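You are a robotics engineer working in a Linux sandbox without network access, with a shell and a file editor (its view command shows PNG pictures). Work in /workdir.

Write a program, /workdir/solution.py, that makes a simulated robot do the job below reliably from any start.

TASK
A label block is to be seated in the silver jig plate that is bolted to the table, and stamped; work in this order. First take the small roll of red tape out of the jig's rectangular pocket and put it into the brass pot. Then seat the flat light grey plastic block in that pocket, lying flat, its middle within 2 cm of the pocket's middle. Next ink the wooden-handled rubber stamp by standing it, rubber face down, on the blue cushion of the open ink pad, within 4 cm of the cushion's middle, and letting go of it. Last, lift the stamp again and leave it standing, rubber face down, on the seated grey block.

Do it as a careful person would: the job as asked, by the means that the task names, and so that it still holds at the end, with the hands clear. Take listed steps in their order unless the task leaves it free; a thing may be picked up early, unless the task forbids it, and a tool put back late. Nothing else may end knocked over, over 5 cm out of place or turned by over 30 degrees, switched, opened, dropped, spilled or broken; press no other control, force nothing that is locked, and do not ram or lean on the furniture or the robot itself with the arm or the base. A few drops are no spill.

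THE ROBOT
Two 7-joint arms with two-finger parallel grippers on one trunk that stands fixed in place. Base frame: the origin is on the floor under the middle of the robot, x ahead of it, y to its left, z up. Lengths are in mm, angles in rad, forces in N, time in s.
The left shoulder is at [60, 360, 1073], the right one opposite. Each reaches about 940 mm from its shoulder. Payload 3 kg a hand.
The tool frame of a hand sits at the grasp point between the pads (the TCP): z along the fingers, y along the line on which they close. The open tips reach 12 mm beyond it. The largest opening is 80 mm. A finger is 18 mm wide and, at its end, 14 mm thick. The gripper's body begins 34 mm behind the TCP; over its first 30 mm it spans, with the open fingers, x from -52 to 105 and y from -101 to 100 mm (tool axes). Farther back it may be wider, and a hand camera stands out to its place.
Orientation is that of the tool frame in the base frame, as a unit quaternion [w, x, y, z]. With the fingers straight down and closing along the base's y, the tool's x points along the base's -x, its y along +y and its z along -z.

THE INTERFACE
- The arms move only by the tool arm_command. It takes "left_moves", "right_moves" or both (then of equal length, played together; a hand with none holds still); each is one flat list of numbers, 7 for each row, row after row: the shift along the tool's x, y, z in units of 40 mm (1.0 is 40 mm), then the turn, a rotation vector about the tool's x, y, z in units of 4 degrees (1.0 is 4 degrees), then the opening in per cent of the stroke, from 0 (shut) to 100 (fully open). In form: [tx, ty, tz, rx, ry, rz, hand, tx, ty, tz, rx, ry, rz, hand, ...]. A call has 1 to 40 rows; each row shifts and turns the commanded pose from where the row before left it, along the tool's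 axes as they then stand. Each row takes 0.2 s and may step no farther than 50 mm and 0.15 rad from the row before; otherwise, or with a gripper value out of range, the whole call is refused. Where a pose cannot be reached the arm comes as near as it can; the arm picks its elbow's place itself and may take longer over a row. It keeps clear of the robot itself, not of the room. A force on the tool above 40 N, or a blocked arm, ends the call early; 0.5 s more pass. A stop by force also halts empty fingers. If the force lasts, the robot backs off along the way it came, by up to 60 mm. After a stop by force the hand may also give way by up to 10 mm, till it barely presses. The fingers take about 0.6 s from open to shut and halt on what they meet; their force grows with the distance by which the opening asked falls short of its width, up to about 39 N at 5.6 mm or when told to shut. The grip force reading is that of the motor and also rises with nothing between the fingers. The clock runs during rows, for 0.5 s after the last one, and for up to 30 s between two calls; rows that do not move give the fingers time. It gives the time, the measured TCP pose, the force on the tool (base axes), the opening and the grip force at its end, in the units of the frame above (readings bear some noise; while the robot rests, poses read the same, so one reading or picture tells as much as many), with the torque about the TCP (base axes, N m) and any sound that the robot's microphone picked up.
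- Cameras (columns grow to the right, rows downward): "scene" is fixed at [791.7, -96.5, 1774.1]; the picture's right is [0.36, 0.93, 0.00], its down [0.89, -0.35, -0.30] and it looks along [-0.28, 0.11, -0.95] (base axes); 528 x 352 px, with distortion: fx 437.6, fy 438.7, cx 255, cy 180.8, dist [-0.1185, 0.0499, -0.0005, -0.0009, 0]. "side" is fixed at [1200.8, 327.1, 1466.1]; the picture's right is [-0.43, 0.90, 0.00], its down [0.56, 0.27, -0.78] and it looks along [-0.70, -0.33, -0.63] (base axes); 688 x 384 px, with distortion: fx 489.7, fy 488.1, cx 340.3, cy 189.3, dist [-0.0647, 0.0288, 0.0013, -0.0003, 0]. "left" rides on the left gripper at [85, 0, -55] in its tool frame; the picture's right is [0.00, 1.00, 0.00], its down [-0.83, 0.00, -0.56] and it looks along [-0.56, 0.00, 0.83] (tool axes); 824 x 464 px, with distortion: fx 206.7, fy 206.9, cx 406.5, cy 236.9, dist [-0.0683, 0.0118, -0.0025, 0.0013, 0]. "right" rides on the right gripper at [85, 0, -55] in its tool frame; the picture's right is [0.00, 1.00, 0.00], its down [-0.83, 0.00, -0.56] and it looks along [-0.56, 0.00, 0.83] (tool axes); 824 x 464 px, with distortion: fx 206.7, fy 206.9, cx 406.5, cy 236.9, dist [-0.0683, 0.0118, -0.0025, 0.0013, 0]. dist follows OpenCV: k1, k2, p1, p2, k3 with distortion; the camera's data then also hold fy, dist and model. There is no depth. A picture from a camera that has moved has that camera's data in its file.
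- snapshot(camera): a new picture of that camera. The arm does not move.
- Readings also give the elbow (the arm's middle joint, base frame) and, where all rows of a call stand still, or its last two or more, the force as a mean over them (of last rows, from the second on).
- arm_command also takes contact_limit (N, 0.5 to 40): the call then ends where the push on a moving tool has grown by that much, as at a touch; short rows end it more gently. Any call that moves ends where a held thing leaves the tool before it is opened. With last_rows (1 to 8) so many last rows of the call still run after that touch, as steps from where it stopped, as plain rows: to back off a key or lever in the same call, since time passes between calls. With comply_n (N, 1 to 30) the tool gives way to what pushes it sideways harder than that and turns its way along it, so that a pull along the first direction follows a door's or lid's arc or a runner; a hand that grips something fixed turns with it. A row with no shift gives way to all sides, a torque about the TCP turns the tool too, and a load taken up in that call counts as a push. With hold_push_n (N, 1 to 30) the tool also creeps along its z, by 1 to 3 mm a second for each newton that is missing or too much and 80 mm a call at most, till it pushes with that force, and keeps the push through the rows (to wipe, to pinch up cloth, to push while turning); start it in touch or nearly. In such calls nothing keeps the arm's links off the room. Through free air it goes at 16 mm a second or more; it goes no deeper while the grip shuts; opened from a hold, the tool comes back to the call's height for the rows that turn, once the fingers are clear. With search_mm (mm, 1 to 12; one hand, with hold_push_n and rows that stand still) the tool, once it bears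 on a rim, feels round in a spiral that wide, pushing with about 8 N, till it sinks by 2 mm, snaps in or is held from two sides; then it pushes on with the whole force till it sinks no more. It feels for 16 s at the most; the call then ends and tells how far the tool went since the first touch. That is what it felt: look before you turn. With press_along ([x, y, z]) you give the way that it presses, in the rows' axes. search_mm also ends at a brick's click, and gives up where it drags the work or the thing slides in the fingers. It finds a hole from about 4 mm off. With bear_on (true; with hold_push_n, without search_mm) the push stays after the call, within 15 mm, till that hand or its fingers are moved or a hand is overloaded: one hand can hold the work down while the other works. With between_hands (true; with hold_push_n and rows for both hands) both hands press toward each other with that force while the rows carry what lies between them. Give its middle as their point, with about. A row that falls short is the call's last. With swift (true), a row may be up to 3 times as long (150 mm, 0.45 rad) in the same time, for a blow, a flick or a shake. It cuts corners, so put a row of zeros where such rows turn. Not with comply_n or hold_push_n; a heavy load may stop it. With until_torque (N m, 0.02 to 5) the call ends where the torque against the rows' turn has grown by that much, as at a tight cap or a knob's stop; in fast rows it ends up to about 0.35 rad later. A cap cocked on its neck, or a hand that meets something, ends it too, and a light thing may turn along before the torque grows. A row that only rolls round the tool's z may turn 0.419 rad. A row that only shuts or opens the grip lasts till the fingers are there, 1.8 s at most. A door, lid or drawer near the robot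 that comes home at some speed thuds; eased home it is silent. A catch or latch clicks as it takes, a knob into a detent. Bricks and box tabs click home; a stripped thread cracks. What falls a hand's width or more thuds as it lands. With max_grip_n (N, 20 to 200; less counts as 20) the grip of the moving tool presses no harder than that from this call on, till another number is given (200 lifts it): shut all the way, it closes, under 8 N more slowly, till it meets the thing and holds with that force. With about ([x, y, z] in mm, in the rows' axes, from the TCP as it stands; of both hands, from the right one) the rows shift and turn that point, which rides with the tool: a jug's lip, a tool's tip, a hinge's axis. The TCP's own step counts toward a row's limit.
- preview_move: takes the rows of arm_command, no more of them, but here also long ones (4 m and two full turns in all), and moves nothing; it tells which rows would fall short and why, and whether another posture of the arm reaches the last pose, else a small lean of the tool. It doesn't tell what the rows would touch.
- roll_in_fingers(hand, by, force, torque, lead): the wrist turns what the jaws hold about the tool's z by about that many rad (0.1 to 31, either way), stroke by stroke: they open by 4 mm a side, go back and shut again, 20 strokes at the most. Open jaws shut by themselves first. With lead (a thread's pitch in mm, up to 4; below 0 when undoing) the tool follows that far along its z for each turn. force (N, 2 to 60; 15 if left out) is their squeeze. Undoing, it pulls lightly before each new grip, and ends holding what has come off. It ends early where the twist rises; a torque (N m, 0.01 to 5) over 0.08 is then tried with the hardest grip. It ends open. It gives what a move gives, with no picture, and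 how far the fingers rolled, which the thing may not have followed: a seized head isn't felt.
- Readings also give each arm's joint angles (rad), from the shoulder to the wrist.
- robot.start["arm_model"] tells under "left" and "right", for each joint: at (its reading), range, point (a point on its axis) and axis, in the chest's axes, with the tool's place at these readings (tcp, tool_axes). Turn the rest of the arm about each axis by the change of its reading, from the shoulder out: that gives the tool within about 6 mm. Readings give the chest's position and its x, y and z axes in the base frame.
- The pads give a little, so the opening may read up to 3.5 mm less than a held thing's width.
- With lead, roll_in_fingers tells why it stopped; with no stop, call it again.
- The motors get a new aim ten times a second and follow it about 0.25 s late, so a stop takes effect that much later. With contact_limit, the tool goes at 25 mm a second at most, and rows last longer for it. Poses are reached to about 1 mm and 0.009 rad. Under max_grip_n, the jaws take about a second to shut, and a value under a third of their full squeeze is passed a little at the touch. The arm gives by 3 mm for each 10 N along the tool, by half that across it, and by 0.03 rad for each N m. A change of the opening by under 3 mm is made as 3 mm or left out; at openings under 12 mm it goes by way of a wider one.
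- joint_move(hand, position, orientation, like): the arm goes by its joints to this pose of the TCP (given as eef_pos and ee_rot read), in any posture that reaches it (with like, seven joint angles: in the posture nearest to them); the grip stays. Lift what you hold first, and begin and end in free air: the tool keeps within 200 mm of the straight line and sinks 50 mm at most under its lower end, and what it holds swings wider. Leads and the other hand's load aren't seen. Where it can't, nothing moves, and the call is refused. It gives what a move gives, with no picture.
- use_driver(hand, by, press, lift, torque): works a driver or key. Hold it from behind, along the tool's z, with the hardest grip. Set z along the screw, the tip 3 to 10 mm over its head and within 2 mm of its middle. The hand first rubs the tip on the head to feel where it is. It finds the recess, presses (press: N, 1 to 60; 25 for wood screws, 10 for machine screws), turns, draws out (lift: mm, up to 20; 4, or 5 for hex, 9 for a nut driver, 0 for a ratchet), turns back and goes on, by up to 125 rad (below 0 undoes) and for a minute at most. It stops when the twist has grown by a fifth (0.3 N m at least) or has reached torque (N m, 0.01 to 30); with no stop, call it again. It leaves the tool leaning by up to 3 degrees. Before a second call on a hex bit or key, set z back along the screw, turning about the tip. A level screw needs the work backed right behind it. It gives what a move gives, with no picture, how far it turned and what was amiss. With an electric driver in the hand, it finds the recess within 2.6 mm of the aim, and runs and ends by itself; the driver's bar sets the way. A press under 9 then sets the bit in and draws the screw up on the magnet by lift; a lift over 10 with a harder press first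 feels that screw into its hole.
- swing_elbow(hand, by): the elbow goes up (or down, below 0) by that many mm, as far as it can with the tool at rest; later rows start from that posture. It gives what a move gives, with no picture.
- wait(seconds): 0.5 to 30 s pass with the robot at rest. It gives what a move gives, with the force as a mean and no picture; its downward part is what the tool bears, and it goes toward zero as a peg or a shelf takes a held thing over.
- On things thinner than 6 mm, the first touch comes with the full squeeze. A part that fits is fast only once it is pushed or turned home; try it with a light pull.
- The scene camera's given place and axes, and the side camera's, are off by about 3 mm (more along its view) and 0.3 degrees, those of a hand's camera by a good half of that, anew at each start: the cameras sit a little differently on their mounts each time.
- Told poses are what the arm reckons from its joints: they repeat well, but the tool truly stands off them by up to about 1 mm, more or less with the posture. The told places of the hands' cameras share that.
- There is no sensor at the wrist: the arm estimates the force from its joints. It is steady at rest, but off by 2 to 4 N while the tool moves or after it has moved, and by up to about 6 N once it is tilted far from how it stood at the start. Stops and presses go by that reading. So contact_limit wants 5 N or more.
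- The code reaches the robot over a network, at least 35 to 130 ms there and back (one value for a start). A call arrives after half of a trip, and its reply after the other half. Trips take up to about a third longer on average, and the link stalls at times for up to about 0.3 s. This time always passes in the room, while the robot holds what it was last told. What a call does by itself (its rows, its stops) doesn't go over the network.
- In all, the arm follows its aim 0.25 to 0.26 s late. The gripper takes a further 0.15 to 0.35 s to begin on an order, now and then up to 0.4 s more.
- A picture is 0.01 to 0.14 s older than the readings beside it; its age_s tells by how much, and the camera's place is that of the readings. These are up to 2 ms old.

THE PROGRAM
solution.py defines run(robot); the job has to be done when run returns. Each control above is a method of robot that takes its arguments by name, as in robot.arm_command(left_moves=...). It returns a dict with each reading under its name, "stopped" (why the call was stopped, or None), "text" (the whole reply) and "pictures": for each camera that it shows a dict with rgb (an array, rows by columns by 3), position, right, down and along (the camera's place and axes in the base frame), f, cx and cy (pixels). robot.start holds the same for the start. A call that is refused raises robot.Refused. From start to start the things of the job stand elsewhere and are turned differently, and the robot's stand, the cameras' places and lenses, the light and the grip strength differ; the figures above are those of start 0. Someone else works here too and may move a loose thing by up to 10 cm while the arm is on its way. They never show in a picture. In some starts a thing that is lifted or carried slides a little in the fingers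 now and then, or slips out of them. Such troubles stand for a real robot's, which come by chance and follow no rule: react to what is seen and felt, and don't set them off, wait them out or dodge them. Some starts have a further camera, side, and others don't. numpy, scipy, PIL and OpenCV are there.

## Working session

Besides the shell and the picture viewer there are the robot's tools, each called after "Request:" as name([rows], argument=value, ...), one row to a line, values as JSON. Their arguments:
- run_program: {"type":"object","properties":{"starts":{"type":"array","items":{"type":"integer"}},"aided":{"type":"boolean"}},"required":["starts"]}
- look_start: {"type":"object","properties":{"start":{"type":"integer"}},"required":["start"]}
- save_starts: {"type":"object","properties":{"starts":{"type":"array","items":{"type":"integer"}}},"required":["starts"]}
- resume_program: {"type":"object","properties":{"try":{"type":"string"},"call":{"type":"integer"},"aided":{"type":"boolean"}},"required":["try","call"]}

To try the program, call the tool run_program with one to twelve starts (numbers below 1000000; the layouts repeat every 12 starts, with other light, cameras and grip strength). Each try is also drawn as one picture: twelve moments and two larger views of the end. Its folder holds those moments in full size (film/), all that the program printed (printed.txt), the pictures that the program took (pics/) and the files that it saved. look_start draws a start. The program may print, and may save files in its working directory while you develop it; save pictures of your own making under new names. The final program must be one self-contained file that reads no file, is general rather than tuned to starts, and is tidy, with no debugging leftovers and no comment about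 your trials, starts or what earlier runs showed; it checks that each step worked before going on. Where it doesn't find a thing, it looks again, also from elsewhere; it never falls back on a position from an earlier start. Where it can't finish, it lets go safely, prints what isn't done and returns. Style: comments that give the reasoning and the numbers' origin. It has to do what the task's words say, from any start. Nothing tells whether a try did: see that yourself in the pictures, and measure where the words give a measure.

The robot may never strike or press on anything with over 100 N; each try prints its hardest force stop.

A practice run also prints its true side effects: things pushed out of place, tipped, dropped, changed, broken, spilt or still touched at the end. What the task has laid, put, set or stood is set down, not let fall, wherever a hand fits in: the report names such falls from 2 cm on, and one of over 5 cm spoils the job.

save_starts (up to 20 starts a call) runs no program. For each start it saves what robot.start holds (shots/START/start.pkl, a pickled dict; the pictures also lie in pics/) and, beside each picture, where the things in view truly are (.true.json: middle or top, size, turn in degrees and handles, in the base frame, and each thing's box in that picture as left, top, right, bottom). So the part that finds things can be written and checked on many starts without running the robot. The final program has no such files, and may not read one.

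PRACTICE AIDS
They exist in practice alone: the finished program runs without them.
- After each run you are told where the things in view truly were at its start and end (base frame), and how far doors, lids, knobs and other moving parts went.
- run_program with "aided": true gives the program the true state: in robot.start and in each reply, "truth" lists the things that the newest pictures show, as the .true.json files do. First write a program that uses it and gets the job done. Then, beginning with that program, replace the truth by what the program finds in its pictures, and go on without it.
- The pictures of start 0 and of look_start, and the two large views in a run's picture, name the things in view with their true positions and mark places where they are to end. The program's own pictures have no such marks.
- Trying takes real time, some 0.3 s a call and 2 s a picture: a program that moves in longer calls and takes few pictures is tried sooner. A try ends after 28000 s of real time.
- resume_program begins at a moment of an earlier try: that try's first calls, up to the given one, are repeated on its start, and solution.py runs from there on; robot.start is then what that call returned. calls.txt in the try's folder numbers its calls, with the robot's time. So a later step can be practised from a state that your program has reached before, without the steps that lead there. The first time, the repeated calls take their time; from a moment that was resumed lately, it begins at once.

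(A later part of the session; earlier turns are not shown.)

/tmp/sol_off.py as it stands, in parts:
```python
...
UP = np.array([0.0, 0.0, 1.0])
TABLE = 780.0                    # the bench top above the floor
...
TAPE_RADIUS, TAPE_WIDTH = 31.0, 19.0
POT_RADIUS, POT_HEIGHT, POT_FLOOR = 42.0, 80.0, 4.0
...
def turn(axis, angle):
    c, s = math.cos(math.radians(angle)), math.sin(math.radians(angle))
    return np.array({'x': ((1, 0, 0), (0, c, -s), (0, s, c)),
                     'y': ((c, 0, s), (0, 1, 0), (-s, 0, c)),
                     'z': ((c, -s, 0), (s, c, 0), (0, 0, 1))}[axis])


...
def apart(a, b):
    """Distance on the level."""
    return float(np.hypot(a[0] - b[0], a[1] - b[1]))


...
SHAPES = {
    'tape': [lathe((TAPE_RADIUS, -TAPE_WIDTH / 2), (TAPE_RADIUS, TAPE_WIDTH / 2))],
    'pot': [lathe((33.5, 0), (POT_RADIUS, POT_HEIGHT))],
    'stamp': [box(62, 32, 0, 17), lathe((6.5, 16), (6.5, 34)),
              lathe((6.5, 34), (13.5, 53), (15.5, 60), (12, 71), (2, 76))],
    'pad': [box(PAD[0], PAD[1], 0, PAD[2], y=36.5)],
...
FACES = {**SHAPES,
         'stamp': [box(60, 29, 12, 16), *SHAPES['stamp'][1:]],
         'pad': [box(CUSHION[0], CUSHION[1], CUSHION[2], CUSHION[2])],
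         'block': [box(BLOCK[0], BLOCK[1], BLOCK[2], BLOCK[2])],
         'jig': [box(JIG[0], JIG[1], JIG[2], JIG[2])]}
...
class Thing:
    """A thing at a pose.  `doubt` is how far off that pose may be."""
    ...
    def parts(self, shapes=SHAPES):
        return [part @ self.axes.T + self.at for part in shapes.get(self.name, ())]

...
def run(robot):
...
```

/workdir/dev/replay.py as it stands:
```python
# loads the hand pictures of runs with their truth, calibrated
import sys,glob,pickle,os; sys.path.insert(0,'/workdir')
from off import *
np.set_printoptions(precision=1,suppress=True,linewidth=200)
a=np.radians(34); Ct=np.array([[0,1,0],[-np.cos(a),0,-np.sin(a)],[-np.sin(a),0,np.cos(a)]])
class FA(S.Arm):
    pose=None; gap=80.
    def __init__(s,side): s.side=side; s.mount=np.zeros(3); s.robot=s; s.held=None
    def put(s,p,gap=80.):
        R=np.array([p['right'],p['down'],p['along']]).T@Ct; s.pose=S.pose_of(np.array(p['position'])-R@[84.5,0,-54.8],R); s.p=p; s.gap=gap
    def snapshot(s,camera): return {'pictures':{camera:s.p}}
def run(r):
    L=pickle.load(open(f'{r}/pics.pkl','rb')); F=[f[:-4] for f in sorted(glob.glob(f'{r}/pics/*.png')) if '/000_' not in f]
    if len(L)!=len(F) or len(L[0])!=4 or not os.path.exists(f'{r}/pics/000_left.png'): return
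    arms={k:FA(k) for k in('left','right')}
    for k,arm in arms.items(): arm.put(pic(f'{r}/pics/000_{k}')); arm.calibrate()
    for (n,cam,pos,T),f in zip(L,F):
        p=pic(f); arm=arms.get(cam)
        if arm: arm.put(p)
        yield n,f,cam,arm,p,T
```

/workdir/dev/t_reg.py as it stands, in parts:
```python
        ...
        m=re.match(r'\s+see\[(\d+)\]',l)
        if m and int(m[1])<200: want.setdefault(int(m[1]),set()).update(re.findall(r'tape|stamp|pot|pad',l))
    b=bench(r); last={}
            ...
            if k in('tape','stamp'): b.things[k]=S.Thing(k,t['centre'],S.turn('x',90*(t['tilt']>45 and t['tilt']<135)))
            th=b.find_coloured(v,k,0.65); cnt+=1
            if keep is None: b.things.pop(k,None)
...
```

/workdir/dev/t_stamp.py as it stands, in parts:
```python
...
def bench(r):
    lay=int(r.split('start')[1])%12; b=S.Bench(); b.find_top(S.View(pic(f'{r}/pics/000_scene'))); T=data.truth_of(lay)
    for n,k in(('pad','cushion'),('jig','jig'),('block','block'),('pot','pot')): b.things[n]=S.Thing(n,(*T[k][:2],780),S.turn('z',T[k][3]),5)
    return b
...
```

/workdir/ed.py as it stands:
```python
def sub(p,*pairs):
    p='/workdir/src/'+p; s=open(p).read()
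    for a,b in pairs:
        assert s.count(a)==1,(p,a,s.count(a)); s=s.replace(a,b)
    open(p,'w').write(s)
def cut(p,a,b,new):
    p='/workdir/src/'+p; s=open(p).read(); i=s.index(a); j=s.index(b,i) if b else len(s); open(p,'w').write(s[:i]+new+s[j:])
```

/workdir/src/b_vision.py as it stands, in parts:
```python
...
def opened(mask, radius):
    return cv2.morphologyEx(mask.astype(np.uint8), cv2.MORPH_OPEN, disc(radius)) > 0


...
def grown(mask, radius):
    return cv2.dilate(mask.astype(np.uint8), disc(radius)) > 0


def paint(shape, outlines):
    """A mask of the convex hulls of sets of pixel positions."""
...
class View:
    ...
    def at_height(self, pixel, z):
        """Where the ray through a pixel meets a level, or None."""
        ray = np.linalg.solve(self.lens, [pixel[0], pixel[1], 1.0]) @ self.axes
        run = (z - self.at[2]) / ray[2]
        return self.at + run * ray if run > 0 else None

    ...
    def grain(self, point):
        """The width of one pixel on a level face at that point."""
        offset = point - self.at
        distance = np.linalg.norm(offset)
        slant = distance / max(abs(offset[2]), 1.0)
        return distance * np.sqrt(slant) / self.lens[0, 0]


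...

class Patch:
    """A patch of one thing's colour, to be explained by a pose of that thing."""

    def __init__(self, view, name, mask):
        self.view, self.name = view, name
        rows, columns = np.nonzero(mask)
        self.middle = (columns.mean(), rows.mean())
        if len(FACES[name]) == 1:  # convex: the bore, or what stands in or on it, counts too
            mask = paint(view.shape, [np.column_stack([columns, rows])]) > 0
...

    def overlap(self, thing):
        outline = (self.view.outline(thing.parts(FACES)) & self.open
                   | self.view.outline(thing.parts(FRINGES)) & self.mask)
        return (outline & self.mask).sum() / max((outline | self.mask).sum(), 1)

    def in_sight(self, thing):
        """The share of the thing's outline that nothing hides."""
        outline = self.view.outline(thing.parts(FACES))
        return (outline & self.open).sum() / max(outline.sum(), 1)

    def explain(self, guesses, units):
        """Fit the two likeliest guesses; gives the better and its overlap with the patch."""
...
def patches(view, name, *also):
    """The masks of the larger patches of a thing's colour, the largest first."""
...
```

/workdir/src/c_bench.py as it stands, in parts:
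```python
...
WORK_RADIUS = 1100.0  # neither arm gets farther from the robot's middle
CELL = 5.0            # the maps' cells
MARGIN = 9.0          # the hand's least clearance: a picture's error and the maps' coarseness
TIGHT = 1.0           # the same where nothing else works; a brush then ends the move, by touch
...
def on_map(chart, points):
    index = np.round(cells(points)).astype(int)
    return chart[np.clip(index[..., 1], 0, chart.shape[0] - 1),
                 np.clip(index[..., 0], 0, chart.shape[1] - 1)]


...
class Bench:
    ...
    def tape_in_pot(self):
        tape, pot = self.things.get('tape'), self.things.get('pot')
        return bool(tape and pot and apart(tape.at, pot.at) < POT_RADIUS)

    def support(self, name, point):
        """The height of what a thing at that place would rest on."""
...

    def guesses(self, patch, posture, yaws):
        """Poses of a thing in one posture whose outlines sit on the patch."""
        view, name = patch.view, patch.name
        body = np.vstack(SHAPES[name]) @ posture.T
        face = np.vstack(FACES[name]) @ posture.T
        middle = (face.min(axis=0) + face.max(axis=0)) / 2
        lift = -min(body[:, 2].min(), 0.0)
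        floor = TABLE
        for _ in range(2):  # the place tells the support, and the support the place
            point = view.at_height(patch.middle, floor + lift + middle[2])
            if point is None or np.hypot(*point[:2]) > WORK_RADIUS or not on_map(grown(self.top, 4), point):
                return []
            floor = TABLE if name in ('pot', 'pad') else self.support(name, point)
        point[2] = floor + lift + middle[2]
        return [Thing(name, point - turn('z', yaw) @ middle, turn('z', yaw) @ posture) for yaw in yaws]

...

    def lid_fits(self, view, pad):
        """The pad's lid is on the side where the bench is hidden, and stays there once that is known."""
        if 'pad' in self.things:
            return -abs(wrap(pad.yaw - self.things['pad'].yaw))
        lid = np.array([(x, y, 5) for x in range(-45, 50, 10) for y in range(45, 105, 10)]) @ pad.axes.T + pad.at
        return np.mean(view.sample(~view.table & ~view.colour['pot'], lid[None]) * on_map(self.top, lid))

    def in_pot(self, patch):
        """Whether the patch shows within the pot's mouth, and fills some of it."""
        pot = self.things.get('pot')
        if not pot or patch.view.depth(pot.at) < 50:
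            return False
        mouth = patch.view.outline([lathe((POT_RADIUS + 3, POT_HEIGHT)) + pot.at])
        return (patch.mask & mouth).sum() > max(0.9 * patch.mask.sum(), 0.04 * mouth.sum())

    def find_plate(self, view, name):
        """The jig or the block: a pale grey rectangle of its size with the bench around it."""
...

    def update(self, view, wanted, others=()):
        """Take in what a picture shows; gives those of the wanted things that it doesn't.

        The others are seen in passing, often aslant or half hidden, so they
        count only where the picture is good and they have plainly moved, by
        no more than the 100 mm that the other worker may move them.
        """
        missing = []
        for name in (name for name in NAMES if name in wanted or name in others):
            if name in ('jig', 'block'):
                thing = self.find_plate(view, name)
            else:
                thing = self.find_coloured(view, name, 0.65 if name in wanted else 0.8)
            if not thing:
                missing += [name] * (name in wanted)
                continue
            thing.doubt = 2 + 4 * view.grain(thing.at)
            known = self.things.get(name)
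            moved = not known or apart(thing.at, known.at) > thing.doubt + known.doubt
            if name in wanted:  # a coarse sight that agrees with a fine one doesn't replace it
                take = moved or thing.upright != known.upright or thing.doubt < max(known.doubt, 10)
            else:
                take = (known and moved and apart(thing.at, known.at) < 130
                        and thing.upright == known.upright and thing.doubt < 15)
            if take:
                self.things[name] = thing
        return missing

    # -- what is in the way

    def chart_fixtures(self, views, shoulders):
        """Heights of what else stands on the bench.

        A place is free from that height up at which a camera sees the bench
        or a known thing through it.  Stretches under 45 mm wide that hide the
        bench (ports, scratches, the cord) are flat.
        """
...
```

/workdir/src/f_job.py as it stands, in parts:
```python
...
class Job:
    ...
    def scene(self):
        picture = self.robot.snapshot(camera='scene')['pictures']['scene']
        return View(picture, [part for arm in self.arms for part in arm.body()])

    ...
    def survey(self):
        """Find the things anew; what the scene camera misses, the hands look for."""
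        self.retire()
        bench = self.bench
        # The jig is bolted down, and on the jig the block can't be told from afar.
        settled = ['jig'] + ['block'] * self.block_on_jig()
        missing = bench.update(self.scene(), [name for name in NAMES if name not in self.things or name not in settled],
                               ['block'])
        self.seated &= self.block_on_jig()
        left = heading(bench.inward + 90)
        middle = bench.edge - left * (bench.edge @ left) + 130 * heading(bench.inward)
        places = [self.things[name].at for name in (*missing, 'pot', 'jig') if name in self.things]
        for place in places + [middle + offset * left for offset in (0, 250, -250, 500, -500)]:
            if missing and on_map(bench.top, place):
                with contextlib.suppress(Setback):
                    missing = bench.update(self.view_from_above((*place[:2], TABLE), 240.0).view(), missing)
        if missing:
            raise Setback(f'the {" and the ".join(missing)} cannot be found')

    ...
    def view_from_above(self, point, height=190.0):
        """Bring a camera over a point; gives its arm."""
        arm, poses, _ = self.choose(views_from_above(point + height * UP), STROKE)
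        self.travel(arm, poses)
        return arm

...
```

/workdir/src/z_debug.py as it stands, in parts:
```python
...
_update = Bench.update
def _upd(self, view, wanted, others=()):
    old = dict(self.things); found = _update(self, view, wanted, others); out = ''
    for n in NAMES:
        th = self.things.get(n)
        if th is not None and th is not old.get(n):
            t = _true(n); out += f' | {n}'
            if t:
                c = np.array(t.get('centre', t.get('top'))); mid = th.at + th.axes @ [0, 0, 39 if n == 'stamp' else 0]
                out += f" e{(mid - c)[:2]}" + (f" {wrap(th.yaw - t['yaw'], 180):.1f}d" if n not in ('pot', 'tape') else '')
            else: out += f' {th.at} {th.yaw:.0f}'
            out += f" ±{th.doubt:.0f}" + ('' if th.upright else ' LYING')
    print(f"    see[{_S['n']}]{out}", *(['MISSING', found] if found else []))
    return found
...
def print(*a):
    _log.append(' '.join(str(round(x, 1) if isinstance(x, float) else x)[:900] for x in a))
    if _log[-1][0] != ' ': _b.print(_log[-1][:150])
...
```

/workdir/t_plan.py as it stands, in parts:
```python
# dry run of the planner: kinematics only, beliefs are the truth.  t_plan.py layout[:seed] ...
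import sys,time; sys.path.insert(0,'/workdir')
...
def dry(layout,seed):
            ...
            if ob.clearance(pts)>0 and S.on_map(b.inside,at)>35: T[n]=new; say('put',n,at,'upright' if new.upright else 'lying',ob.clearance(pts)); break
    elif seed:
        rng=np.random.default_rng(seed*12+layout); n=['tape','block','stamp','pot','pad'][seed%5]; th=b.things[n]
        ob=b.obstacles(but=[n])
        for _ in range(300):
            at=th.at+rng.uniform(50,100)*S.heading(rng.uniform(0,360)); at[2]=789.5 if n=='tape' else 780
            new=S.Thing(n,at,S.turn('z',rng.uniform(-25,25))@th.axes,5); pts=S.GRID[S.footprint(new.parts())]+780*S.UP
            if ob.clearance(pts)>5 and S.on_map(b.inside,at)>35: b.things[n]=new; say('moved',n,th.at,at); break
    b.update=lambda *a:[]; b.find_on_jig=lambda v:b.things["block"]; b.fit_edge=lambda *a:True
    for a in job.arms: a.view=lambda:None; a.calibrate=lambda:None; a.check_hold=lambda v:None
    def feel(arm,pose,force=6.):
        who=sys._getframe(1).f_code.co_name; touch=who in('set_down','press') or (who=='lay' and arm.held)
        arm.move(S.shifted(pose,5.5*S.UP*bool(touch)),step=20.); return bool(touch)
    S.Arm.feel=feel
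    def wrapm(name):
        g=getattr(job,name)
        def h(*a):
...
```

```bash
cd /workdir; python3 - <<'E'
from ed import sub, cut
cut('b_vision.py',"class Patch:","    def overlap(self, thing):",
'''def centroid(mask):
    moments = cv2.moments(mask.astype(np.uint8), True)
    return np.array([moments['m10'], moments['m01']]) / max(moments['m00'], 1.0)


class Patch:
    """A patch of one thing's colour, to be explained by a pose of that thing."""

    def __init__(self, view, name, mask):
        self.view, self.name = view, name
        hull = paint(view.shape, [np.argwhere(mask)[:, ::-1]]) > 0
        # Of a convex thing the bore, or what stands in or on it, counts too.
        self.mask = (hull if len(FACES[name]) == 1 else binary_fill_holes(mask)) & view.seen
        self.middle = centroid(self.mask)
        # Other coloured things may stand in front, so they count neither way; nor does the stamp's white label.
        others = np.any([opened(other, 2) for other in view.colour.values()], axis=0)
        self.clear = view.seen & (self.mask | ~others)
        self.open = self.clear & (self.mask | ~(hull & view.grey))
        self.weight = cv2.GaussianBlur((self.mask - 0.5).astype(np.float32) * self.open, (0, 0), 1.5)

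''')
sub('b_vision.py',("return (outline & self.open).sum() / max(outline.sum(), 1)","return (outline & self.clear).sum() / max(outline.sum(), 1)"))
cut('c_bench.py',"    def guesses(self, patch, posture, yaws):","    def lid_fits",
'''    def settle(self, patch, thing):
        """Shift a guess till its outline is centred on the patch, resting on what is under it."""
        view, body = patch.view, np.vstack(SHAPES[thing.name]) @ thing.axes.T
        middle = (body.min(axis=0) + body.max(axis=0)) / 2
        for _ in range(3):  # the place tells the support, and the support the place
            floor = TABLE if thing.name in ('pot', 'pad') else self.support(thing.name, thing.at + middle)
            thing.at[2] = floor - body[:, 2].min()
            outline = view.outline(thing.parts(FACES)) & patch.open
            seen, meant = [view.at_height(pixel, thing.at[2] + middle[2]) for pixel in (patch.middle, centroid(outline))]
            if outline.any() and seen is not None and meant is not None:
                thing.at += seen - meant
        return thing

    def guesses(self, patch, posture, yaws):
        """Poses of a thing in one posture whose outlines sit on the patch and are about its size."""
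        name, face = patch.name, np.vstack(FACES[patch.name]) @ posture.T
        middle = (face.min(axis=0) + face.max(axis=0)) / 2
        point = patch.view.at_height(patch.middle, TABLE + middle[2] - min(face[:, 2].min(), 0.0))
        if point is None or np.hypot(*point[:2]) > WORK_RADIUS or not on_map(grown(self.top, 6), point):
            return []
        guesses = [Thing(name, point - turn('z', yaw) @ middle, turn('z', yaw) @ posture) for yaw in yaws]
        sizes = [(patch.view.outline(guess.parts(FACES)) & patch.open).sum() for guess in guesses]
        if not 0.4 * min(sizes) < patch.mask.sum() < 2.5 * max(sizes):
            return []
        return [self.settle(patch, guess) for guess in guesses]

    def plausible(self, thing, within):
        """On the bench, not too far from where it was, and not the pot's side, which mirrors wood and red."""
        middle, known, pot = np.vstack(thing.parts(FACES)).mean(axis=0), self.things.get(thing.name), self.things.get('pot')
        return (on_map(self.top, middle) and (not known or apart(thing.at, known.at) < within)
                and (thing.name != 'stamp' or not pot or apart(middle, pot.at) > POT_RADIUS))

    def find_coloured(self, view, name, least, within):
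        """The tape, pot, stamp or pad, if a pose of it overlaps a patch by at least that share."""
        level, half_turn, full_turn = np.eye(3), range(0, 180, 20), range(0, 360, 20)
        postures = {'pot': [(level, [0])], 'pad': [(level, half_turn)],
                    'tape': [(level, [0]), (turn('x', 90), half_turn)],
                    # Fallen, it lies on a long side or leans on an end and the knob.
                    'stamp': [(level, half_turn), (turn('x', 91), full_turn),
                              (turn('y', 109), full_turn)]}[name]
        known = self.things.get(name)
        best, best_overlap = None, least
        # The tape in the pot hides much of the brass, so the two make one patch.
        for mask in patches(view, name, *['tape'] * (name == 'pot' and self.tape_in_pot())):
            patch = Patch(view, name, mask)
            if name == 'tape' and self.in_pot(patch):
                return Thing(name, self.things['pot'].at + (POT_FLOOR + TAPE_RADIUS) * UP, turn('x', 90))
            for posture, yaws in postures:
                guesses = best_overlap < 0.88 and self.guesses(patch, posture, yaws)
                if not guesses:
                    continue
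                thing, overlap = patch.explain(guesses, (6.0, 6.0, 10.0) if len(yaws) > 1 else (6.0, 6.0))
                # From afar two postures can look alike: a change of posture has to be plain.
                if thing.upright != (known.upright if known else True):
                    overlap -= 0.08
                if overlap > best_overlap and patch.in_sight(thing) > least - 0.1 and self.plausible(thing, within):
                    best, best_overlap = thing, overlap
        if best and name == 'pad':
            best = max(best, Thing(name, best.at, turn('z', 180) @ best.axes), key=lambda pad: self.lid_fits(view, pad))
        return best

''')
cut('c_bench.py',"    def update(self, view, wanted, others=()):","    # -- what is in the way",
'''    def update(self, view, wanted, others=(), within=SHIFT):
        """Take in what a picture shows near where things were; gives those of the wanted that it doesn't.

        The others are seen in passing, often aslant or half hidden, so they
        count only where the picture is good and they have plainly moved.
        """
        missing = []
        for name in (name for name in NAMES if name in wanted or name in others):
            least, reach = (0.65, within) if name in wanted else (0.8, SHIFT)
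            if name in ('jig', 'block'):
                thing = self.find_plate(view, name)
            else:
                thing = self.find_coloured(view, name, least, reach)
            if not thing or not self.plausible(thing, reach):
                missing += [name] * (name in wanted)
                continue
            thing.doubt = 2 + 4 * view.grain(thing.at)
            known = self.things.get(name)
            moved = not known or apart(thing.at, known.at) > thing.doubt + known.doubt
            if name in wanted:  # a coarse sight that agrees with a fine one doesn't replace it
                take = moved or thing.upright != known.upright or thing.doubt < max(known.doubt, 10)
            else:
                take = known and moved and thing.upright == known.upright and thing.doubt < 15
            if take:
                self.things[name] = thing
        return missing

''')
sub('c_bench.py',("CELL = 5.0            # the maps' cells\n","SHIFT = 130.0         # the other worker may move a thing by 100 mm, and pictures err\nCELL = 5.0            # the maps' cells\n"))
sub('f_job.py',
("""        missing = bench.update(self.scene(), [name for name in NAMES if name not in self.things or name not in settled],
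                               ['block'])
""","""        wanted = [name for name in NAMES if name not in self.things or name not in settled]
        missing = bench.update(self.scene(), wanted, ['block'], within=np.inf)
"""),
("""                    missing = bench.update(self.view_from_above((*place[:2], TABLE), 240.0).view(), missing)
""","""                    arm = self.view_from_above((*place[:2], TABLE), 240.0)
                    missing = bench.update(arm.view(), missing, within=np.inf)
"""))
sub('z_debug.py',("def _upd(self, view, wanted, others=()):","def _upd(self, view, wanted, others=(), **k):"),("_update(self, view, wanted, others)","_update(self, view, wanted, others, **k)"))
s=open('dev/t_reg.py').read().replace("b.find_coloured(v,k,0.65)","b.find_coloured(v,k,0.65,130)").replace("if m and int(m[1])<200","if m and 12<int(m[1])<200").replace("else 5)","else 8 if k=='pad' else 5)"); open('dev/t_reg.py','w').write(s)
s=open('t_plan.py').read().replace("b.update=lambda *a:[]","b.update=lambda *a,**k:[]"); open('t_plan.py','w').write(s)
E
export OMP_NUM_THREADS=1; python3 dev/t_reg.py 'runs/021_*' > /tmp/r1.txt & sleep 3; python3 dev/t_reg.py 'runs/022_*'; wait; cat /tmp/r1.txt
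```

```text
022_start16 124 right stamp 999 None
022_start16 125 scene stamp 999 None
022_start19 109 scene stamp 999 None
022_start19 122 scene stamp 999 None
022_start20 153 scene stamp 999 None
022_start20 162 right stamp 999 None
{('pad', False): (14, np.float64(5.03)), ('pad', True): (4, np.float64(4.48)), ('pot', False): (13, np.float64(1.02)), ('pot', True): (10, np.float64(4.76)), ('stamp', False): (61, np.float64(2.26)), ('stamp', True): (11, np.float64(10.29)), ('tape', False): (52, np.float64(1.56)), ('tape', True): (2, np.float64(5.6))} 0.27
021_start2 13 scene pad 10.9 (array([681.7, 252.9, 780. ]), np.True_)
{('pad', False): (11, np.float64(5.12)), ('pad', True): (11, np.float64(4.06)), ('pot', False): (13, np.float64(1.23)), ('pot', True): (13, np.float64(3.18)), ('stamp', False): (49, np.float64(1.49)), ('stamp', True): (5, np.float64(4.34)), ('tape', False): (57, np.float64(1.54)), ('tape', True): (9, np.float64(4.5))} 0.2
```

```bash
cd /workdir; cat > /tmp/q.py <<'E'
import sys; sys.path.insert(0,'/workdir/dev')
from t_stamp import *
ex=S.Patch.explain
def e(s,g,u):
    th,o=ex(s,g,u); print('   patch',np.round(s.middle),s.mask.sum(),'->',th.at,round(th.yaw),th.upright,f'overlap {o:.2f} sight {s.in_sight(th):.2f}'); return th,o
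S.Patch.explain=e; out=[]
for r,ns in(('runs/022_start16',(124,125)),):
    b=bench(r); b.things['block']=S.Thing('block',b.things['jig'].at+10*S.UP,b.things['jig'].axes)
    for n,f,cam,arm,p,T in run(r):
        if n in ns:
            print(n,T['stamp']['centre'],T['stamp']['yaw']); v=view(cam,arm,p); b.find_coloured(v,'stamp',0.3,1e9)
            out.append(cv2.resize(p['rgb'][...,::-1],(824,464)))
cv2.imwrite('/tmp/a.png',np.hstack(out))
E
python3 /tmp/q.py; grep -A9 "transfer.*stamp pad" runs/022_start16/log.txt | head -12
```

```text
124 [887.0, -9.0, 819.0] 52.0
   patch [493. 275.] 635 -> [1195.7  316.7  780. ] 104 True overlap 0.38 sight 0.81
125 [887.0, -9.0, 819.0] 52.0
   patch [146. 342.] 342 -> [1041.  -113.6  780. ] 33 True overlap 0.36 sight 1.00
   patch [146. 342.] 342 -> [1010.9 -143.3  796.5] 135 False overlap 0.48 sight 1.00
   patch [146. 342.] 342 -> [1065.9  -85.4  814.8] 46 False overlap 0.48 sight 1.00
   patch [225. 308.] 289 -> [892.8  -0.7 780. ] 42 True overlap 0.65 sight 1.00
   patch [225. 308.] 289 -> [849.  -28.2 796.5] 121 False overlap 0.52 sight 1.00
   patch [225. 308.] 289 -> [908.2  18.3 814.8] 48 False overlap 0.52 sight 1.00
  > transfer [121] t=208 stamp pad
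    see[124] MISSING ['stamp']
    see[125] MISSING ['stamp']
    see[127] | stamp e[0.5 1.7] -1.2d ±6
    see[132] | stamp e[-2.2 -0.4] -2.0d ±5
  > pick [133] t=233 left [884.8  -9.4 840.  -15.   45.    0. ]
  > set_down [137] t=240 left
      true stamp [710. 303. 856.] yaw 10 tilt 3  [140]
    hold stamp  err [-0.5  1.7  0.8] tilt 0 true 3
    see[140] | pad e[-2.9  2.2] 0.1d ±5
```

View /tmp/a.png

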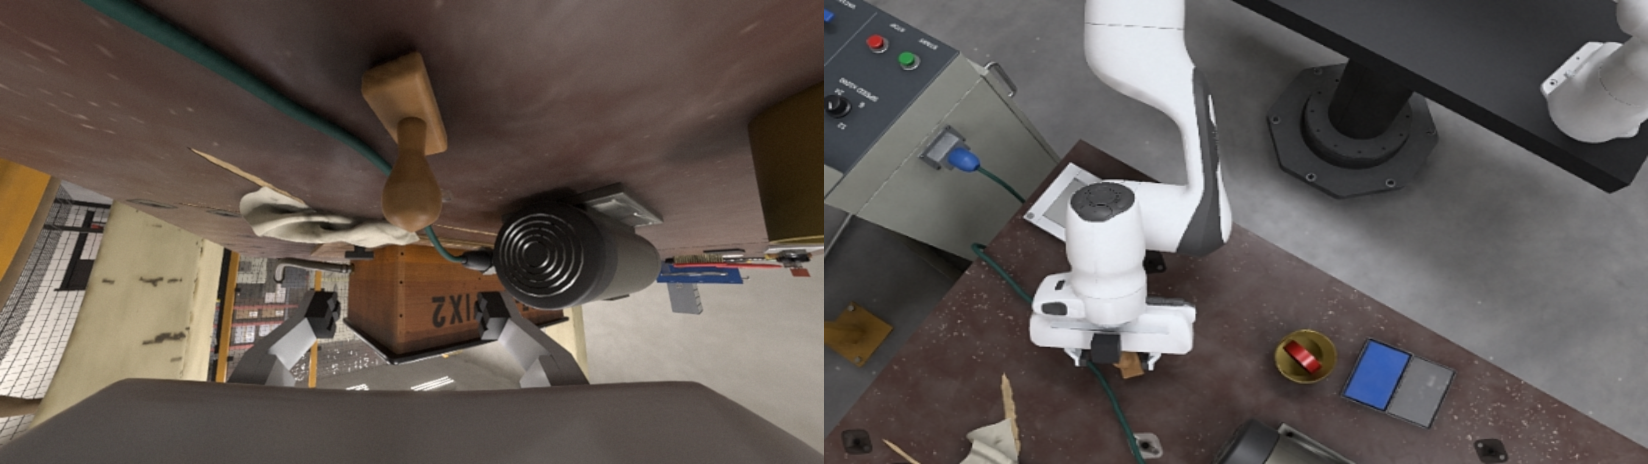

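```bash
cd /workdir; ls; wc -l src/*; cat build.py
```

```text
build.py
cls.py
data.py
dev
ed.py
geo.py
grid.py
lg.sh
mc.sh
mont.py
off.py
pics
runs
shots
solution.py
src
start0
summ.py
t_dbg.py
t_plan.py
t_scene.py
  118 src/a_head.py
  215 src/b_vision.py
  343 src/c_bench.py
  349 src/d_arm.py
  261 src/e_plan.py
  533 src/f_job.py
   89 src/z_debug.py
 1908 total
import sys,glob
parts=sorted(glob.glob('/workdir/src/[a-m]_*.py'))+sys.argv[2:]
open(sys.argv[1],'w').write(''.join(open(p).read() for p in parts))
```

```bash
cd /workdir; cat src/a_head.py src/b_vision.py
```

```text
"""Tape into the pot, block into the jig, ink the stamp, stand it on the block.

Lengths are in mm and angles in degrees, in the robot's base frame.  The sizes
of the things were measured on pictures of them and by touching them; where
they stand is found anew in the pictures, and again before each grip.
"""
import contextlib
import functools
import itertools
import math

import cv2
import numpy as np
from scipy.ndimage import binary_fill_holes
from scipy.optimize import minimize
from scipy.spatial.transform import Rotation

UP = np.array([0.0, 0.0, 1.0])
TABLE = 780.0                    # the bench top above the floor
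TALLEST = 145.0                  # the spindle, the tallest thing on it, is 138 high
JIG = (170.0, 125.0, 15.0)       # length, width, height of the rim
POCKET = (124.0, 84.0, 10.0)     # length, width, height of the floor
BLOCK = (120.0, 80.0, 12.0)
CUSHION = (96.0, 58.0, 14.0)
PAD = (110.0, 144.0, 16.0)       # the open case: the lid lies beside the cushion
TAPE_RADIUS, TAPE_WIDTH = 31.0, 19.0
POT_RADIUS, POT_HEIGHT, POT_FLOOR = 42.0, 80.0, 4.0
KNOB = 62.0                      # the middle of the stamp's knob above its rubber


def turn(axis, angle):
    c, s = math.cos(math.radians(angle)), math.sin(math.radians(angle))
    return np.array({'x': ((1, 0, 0), (0, c, -s), (0, s, c)),
                     'y': ((c, 0, s), (0, 1, 0), (-s, 0, c)),
                     'z': ((c, -s, 0), (s, c, 0), (0, 0, 1))}[axis])


def heading(angle):
    return np.array([np.cos(np.radians(angle)), np.sin(np.radians(angle)), 0.0])


def bearing(vector):
    return math.degrees(math.atan2(vector[1], vector[0]))


def wrap(angle, period=360.0):
    return (angle + period / 2) % period - period / 2


def apart(a, b):
    """Distance on the level."""
    return float(np.hypot(a[0] - b[0], a[1] - b[1]))


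def lattice(xs, ys, zs):
    return np.array(list(itertools.product(xs, ys, zs)), float)


def box(length, width, low, high, y=0.0):
    return lattice((-length / 2, length / 2), (y - width / 2, y + width / 2), (low, high))


def lathe(*rings):
    """A convex body of revolution, from (radius, height) pairs."""
    return np.array([radius * heading(angle) + z * UP
                     for radius, z in rings for angle in range(0, 360, 15)])


# Each shape is a list of convex parts.  The origin is in the middle of the
# underside, except for the tape, which has it in its centre.  What is carried
# has its points so close together that no other thing fits between them.
SHAPES = {
    'tape': [lathe((TAPE_RADIUS, -TAPE_WIDTH / 2), (TAPE_RADIUS, TAPE_WIDTH / 2))],
    'pot': [lathe((33.5, 0), (POT_RADIUS, POT_HEIGHT))],
    'stamp': [box(62, 32, 0, 17), lathe((6.5, 16), (6.5, 34)),
              lathe((6.5, 34), (13.5, 53), (15.5, 60), (12, 71), (2, 76))],
    'pad': [box(PAD[0], PAD[1], 0, PAD[2], y=36.5)],
    'block': [lattice(np.linspace(-0.5, 0.5, 7) * BLOCK[0], np.linspace(-0.5, 0.5, 5) * BLOCK[1], (0, BLOCK[2]))],
    'jig': [box(JIG[0], JIG[1], 0, JIG[2])],
}
# What the cameras pick out of the flat things is their upper face alone.
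FACES = {**SHAPES,
         'stamp': [box(60, 29, 12, 16), *SHAPES['stamp'][1:]],
         'pad': [box(CUSHION[0], CUSHION[1], CUSHION[2], CUSHION[2])],
         'block': [box(BLOCK[0], BLOCK[1], BLOCK[2], BLOCK[2])],
         'jig': [box(JIG[0], JIG[1], JIG[2], JIG[2])]}
# These may show the thing's colour or not: one side of the stamp bears a grey label.
FRINGES = {'stamp': [box(61, 31, 4, 16)]}


class Thing:
    """A thing at a pose.  `doubt` is how far off that pose may be."""

    def __init__(self, name, at, axes, doubt=0.0):
        self.name, self.at, self.axes, self.doubt = name, np.array(at, float), axes, doubt

    @property
    def yaw(self):
        return bearing(self.axes[:, 0])

    @property
    def upright(self):
        return abs(self.axes[2, 2]) > 0.9

    def parts(self, shapes=SHAPES):
        return [part @ self.axes.T + self.at for part in shapes.get(self.name, ())]

    def local(self, point):
        return (np.asarray(point) - self.at) @ self.axes

    def covers(self, point, size, margin=0.0):
        x, y, _ = self.local([point[0], point[1], self.at[2]])
        return abs(x) < size[0] / 2 + margin and abs(y) < size[1] / 2 + margin


class Setback(Exception):
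    """A step did not go as planned; the job goes on from a fresh look."""


# ---------------------------------------------------------------- pictures

def disc(radius):
    size = 2 * max(int(round(radius)), 1) + 1
    return cv2.getStructuringElement(cv2.MORPH_ELLIPSE, (size, size))


def opened(mask, radius):
    return cv2.morphologyEx(mask.astype(np.uint8), cv2.MORPH_OPEN, disc(radius)) > 0


def closed(mask, radius):
    return cv2.morphologyEx(mask.astype(np.uint8), cv2.MORPH_CLOSE, disc(radius)) > 0


def grown(mask, radius):
    return cv2.dilate(mask.astype(np.uint8), disc(radius)) > 0


def paint(shape, outlines):
    """A mask of the convex hulls of sets of pixel positions."""
    mask = np.zeros(shape, np.uint8)
    for points in outlines:
        hull = cv2.convexHull(np.round(np.clip(points, -4000, 4000) * 16).astype(np.int32))
        cv2.fillConvexPoly(mask, hull, 1, cv2.LINE_8, 4)
    return mask


class View:
    """A picture without its lens distortion, sorted into colours."""

    BORDER = 30  # straightening pushes the picture's corners outward

    def __init__(self, picture, own_parts=()):
        self.at = np.array(picture['position'], float)
        self.axes = np.array([picture[key] for key in ('right', 'down', 'along')], float)
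        lens = np.array([[picture['f'], 0, picture['cx']],
                         [0, picture.get('fy', picture['f']), picture['cy']], [0, 0, 1]])
        self.lens = lens + [[0, 0, self.BORDER], [0, 0, self.BORDER], [0, 0, 0]]
        raw = np.asarray(picture['rgb'], np.float32)
        self.shape = tuple(side + 2 * self.BORDER for side in raw.shape[:2])
        maps = cv2.initUndistortRectifyMap(lens, np.array(picture.get('dist', [0.0] * 5)), None,
                                           self.lens, self.shape[::-1], cv2.CV_32FC1)
        rgb = cv2.remap(raw, *maps, cv2.INTER_LINEAR, borderMode=cv2.BORDER_REPLICATE)
        self.seen = cv2.remap(np.ones(raw.shape[:2], np.uint8), *maps, cv2.INTER_NEAREST) > 0
        self.sort_colours(cv2.GaussianBlur(rgb, (0, 0), 0.6))
        if len(own_parts):
            self.seen &= ~grown(self.outline(own_parts), 3)

    def sort_colours(self, rgb):
        """Colours are logs of red and blue over green, which shading leaves alone."""
        log = np.log(rgb + 4)
        red, blue = log[..., 0] - log[..., 1], log[..., 2] - log[..., 1]
        self.light = rgb[..., 1]
        clipped = rgb.max(axis=2) > 249
        # The floor and the robot are grey, so the commonest bright colour is the cast.
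        bright = self.seen & (self.light > 70) & ~clipped
        cast = np.array([0.04, -0.06])
        for radius in (0.12, 0.08, 0.05, 0.04):
            near = bright & (np.hypot(red - cast[0], blue - cast[1]) < radius)
            if near.any():
                cast = np.array([np.median(red[near]), np.median(blue[near])])
        red, yellow = red - cast[0], cast[1] - blue
        self.table = (red > 0.07) & (red < 0.42) & (yellow < 0.8 * red)
        self.grey = (np.hypot(red, yellow) < 0.09) | (rgb.min(axis=2) > 215)
        # Blur spreads the tape's strong red over a dark ground: its outline is where that has halved.
        excess = rgb[..., 0] - rgb[..., 1]
        self.colour = {
            'tape': (red > 0.42) & (yellow < 0.5 * red) & (excess > 0.5 * cv2.dilate(excess, disc(3))),
            'pot': (yellow > 0.35) & (red > 0.1 * yellow) & (red < 0.42 * yellow),
            'stamp': (yellow > 0.18) & (red > 0.42 * yellow) & (red < 1.1 * yellow),
            'pad': (yellow < -0.2) & (red < -0.08),
        }

    def depth(self, points):
        return (points - self.at) @ self.axes[2]

    def project(self, points):
        local = (points - self.at) @ self.axes.T @ self.lens.T
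        return local[..., :2] / np.maximum(local[..., 2:], 1.0)

    def at_height(self, pixel, z):
        """Where the ray through a pixel meets a level, or None."""
        ray = np.linalg.solve(self.lens, [pixel[0], pixel[1], 1.0]) @ self.axes
        run = (z - self.at[2]) / ray[2]
        return self.at + run * ray if run > 0 else None

    def sample(self, image, points):
        """The image's values where a grid of points appears, 0 outside."""
        pixels = self.project(points).astype(np.float32)
        pixels[self.depth(points) < 5] = -9
        return cv2.remap(image.astype(np.float32), pixels, None, cv2.INTER_LINEAR)

    def outline(self, parts):
        return paint(self.shape, [self.project(part) for part in parts]) > 0

    def grain(self, point):
        """The width of one pixel on a level face at that point."""
        offset = point - self.at
        distance = np.linalg.norm(offset)
        slant = distance / max(abs(offset[2]), 1.0)
        return distance * np.sqrt(slant) / self.lens[0, 0]


def fit(view, weight, posed, units, size=160):
    """Move a shape till its outline holds the most weight.

    `posed` turns a vector of changes into a Thing, and `units` are the first
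    steps.  The picture is enlarged to `size` pixels across the shape, so that
    the outline settles on fractions of a pixel.
    """
    pixels = view.project(np.vstack(posed(np.zeros(len(units))).parts(FACES)))
    low, high = pixels.min(axis=0), pixels.max(axis=0)
    span = max(high - low) + 4
    scale, corner = size / span, low - 0.4 * span
    width, height = np.ceil((high - low + 0.8 * span) * scale).astype(int)
    crop = cv2.warpAffine(weight, np.column_stack([np.eye(2), -corner]) * scale, (width, height))

    def loss(steps):
        thing = posed(steps * units)
        face, fringe = [paint(crop.shape, [(view.project(part) - corner) * scale for part in parts])
                        for parts in (thing.parts(FACES), thing.parts(FRINGES))]
        return -float(np.dot(crop.ravel(), (face | fringe & (crop > 0)).ravel())) / scale ** 2

    steps = np.zeros(len(units))
    for stride in (1.0, 0.3):
        simplex = steps + np.vstack([np.zeros(len(units)), stride * np.eye(len(units))])
        best = minimize(loss, steps, method='Nelder-Mead', options={
            'initial_simplex': simplex, 'xatol': 0.02, 'fatol': np.inf, 'maxfev': 200})
        steps = best.x
    return posed(steps * units), -best.fun


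def sliding(thing):
    """The poses of a thing that is shifted and turned on what it stands on."""
    def posed(change):
        axes = turn('z', change[2]) @ thing.axes if len(change) > 2 else thing.axes
        return Thing(thing.name, thing.at + [change[0], change[1], 0.0], axes)
    return posed


def centroid(mask):
    moments = cv2.moments(mask.astype(np.uint8), True)
    return np.array([moments['m10'], moments['m01']]) / max(moments['m00'], 1.0)


class Patch:
    """A patch of one thing's colour, to be explained by a pose of that thing."""

    def __init__(self, view, name, mask):
        self.view, self.name = view, name
        hull = paint(view.shape, [np.argwhere(mask)[:, ::-1]]) > 0
        # Of a convex thing the bore, or what stands in or on it, counts too.
        self.mask = (hull if len(FACES[name]) == 1 else binary_fill_holes(mask)) & view.seen
        self.middle = centroid(self.mask)
        # Other coloured things may stand in front, so they count neither way; nor does the stamp's white label.
        others = np.any([opened(other, 2) for other in view.colour.values()], axis=0)
        self.clear = view.seen & (self.mask | ~others)
        self.open = self.clear & (self.mask | ~(hull & view.grey))
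        self.weight = cv2.GaussianBlur((self.mask - 0.5).astype(np.float32) * self.open, (0, 0), 1.5)

    def overlap(self, thing):
        outline = (self.view.outline(thing.parts(FACES)) & self.open
                   | self.view.outline(thing.parts(FRINGES)) & self.mask)
        return (outline & self.mask).sum() / max((outline | self.mask).sum(), 1)

    def in_sight(self, thing):
        """The share of the thing's outline that nothing hides."""
        outline = self.view.outline(thing.parts(FACES))
        return (outline & self.clear).sum() / max(outline.sum(), 1)

    def explain(self, guesses, units):
        """Fit the two likeliest guesses; gives the better and its overlap with the patch."""
        def gain(thing):
            return self.weight[self.view.outline(thing.parts(FACES))].sum()
        fits = [fit(self.view, self.weight, sliding(guess), np.array(units))
                for guess in sorted(guesses, key=gain, reverse=True)[:2]]
        thing = max(fits, key=lambda found: found[1])[0]
        return thing, self.overlap(thing)


def patches(view, name, *also):
    """The masks of the larger patches of a thing's colour, the largest first."""
    mask = np.any([view.colour[key] for key in (name, *also)], axis=0) & view.seen
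    if name == 'stamp':  # the tape's core and the pot's fringe have the colour of wood
        mask &= ~closed(opened(view.colour['tape'], 1), 8) & ~grown(opened(view.colour['pot'], 2), 2)
    mask = opened(mask, 1)
    count, labels, stats, _ = cv2.connectedComponentsWithStats(grown(mask, 2).astype(np.uint8))
    for label in 1 + np.argsort(-stats[1:, cv2.CC_STAT_AREA])[:12]:
        patch = mask & (labels == label)
        if patch.sum() >= 30:
            yield patch


def fit_plate(view, guess):
    """Settle the jig's or the block's upper face on its bright outline.

    The weight is brightness less its local mean, so only outlines count and
    a bright neighbour or the floor behind doesn't draw the face away.
    """
    for blur in (6.0, 2.0):  # mm: first to catch the outline, then to be exact
        inside = view.outline(guess.parts(FACES)) & view.seen
        around = grown(inside, 20) & view.table & view.seen
        if inside.sum() < 50 or around.sum() < 50:
            return None
        dark, pale = np.median(view.light[around]), np.percentile(view.light[inside], 35)
        level = np.clip((view.light - dark) / max(pale - dark, 20.0), 0, 1)
        seen = view.seen.astype(np.float32)
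        sigma = max(blur * view.lens[0, 0] / view.depth(guess.at), 1.0)
        fine, broad = [cv2.GaussianBlur(level * seen, (0, 0), s) / (cv2.GaussianBlur(seen, (0, 0), s) + 1e-3)
                       for s in (0.5 * sigma, 1.5 * sigma)]
        guess, _ = fit(view, (fine - broad) * seen, sliding(guess), np.array([blur, blur, blur / 2]), 360)
    return guess
```

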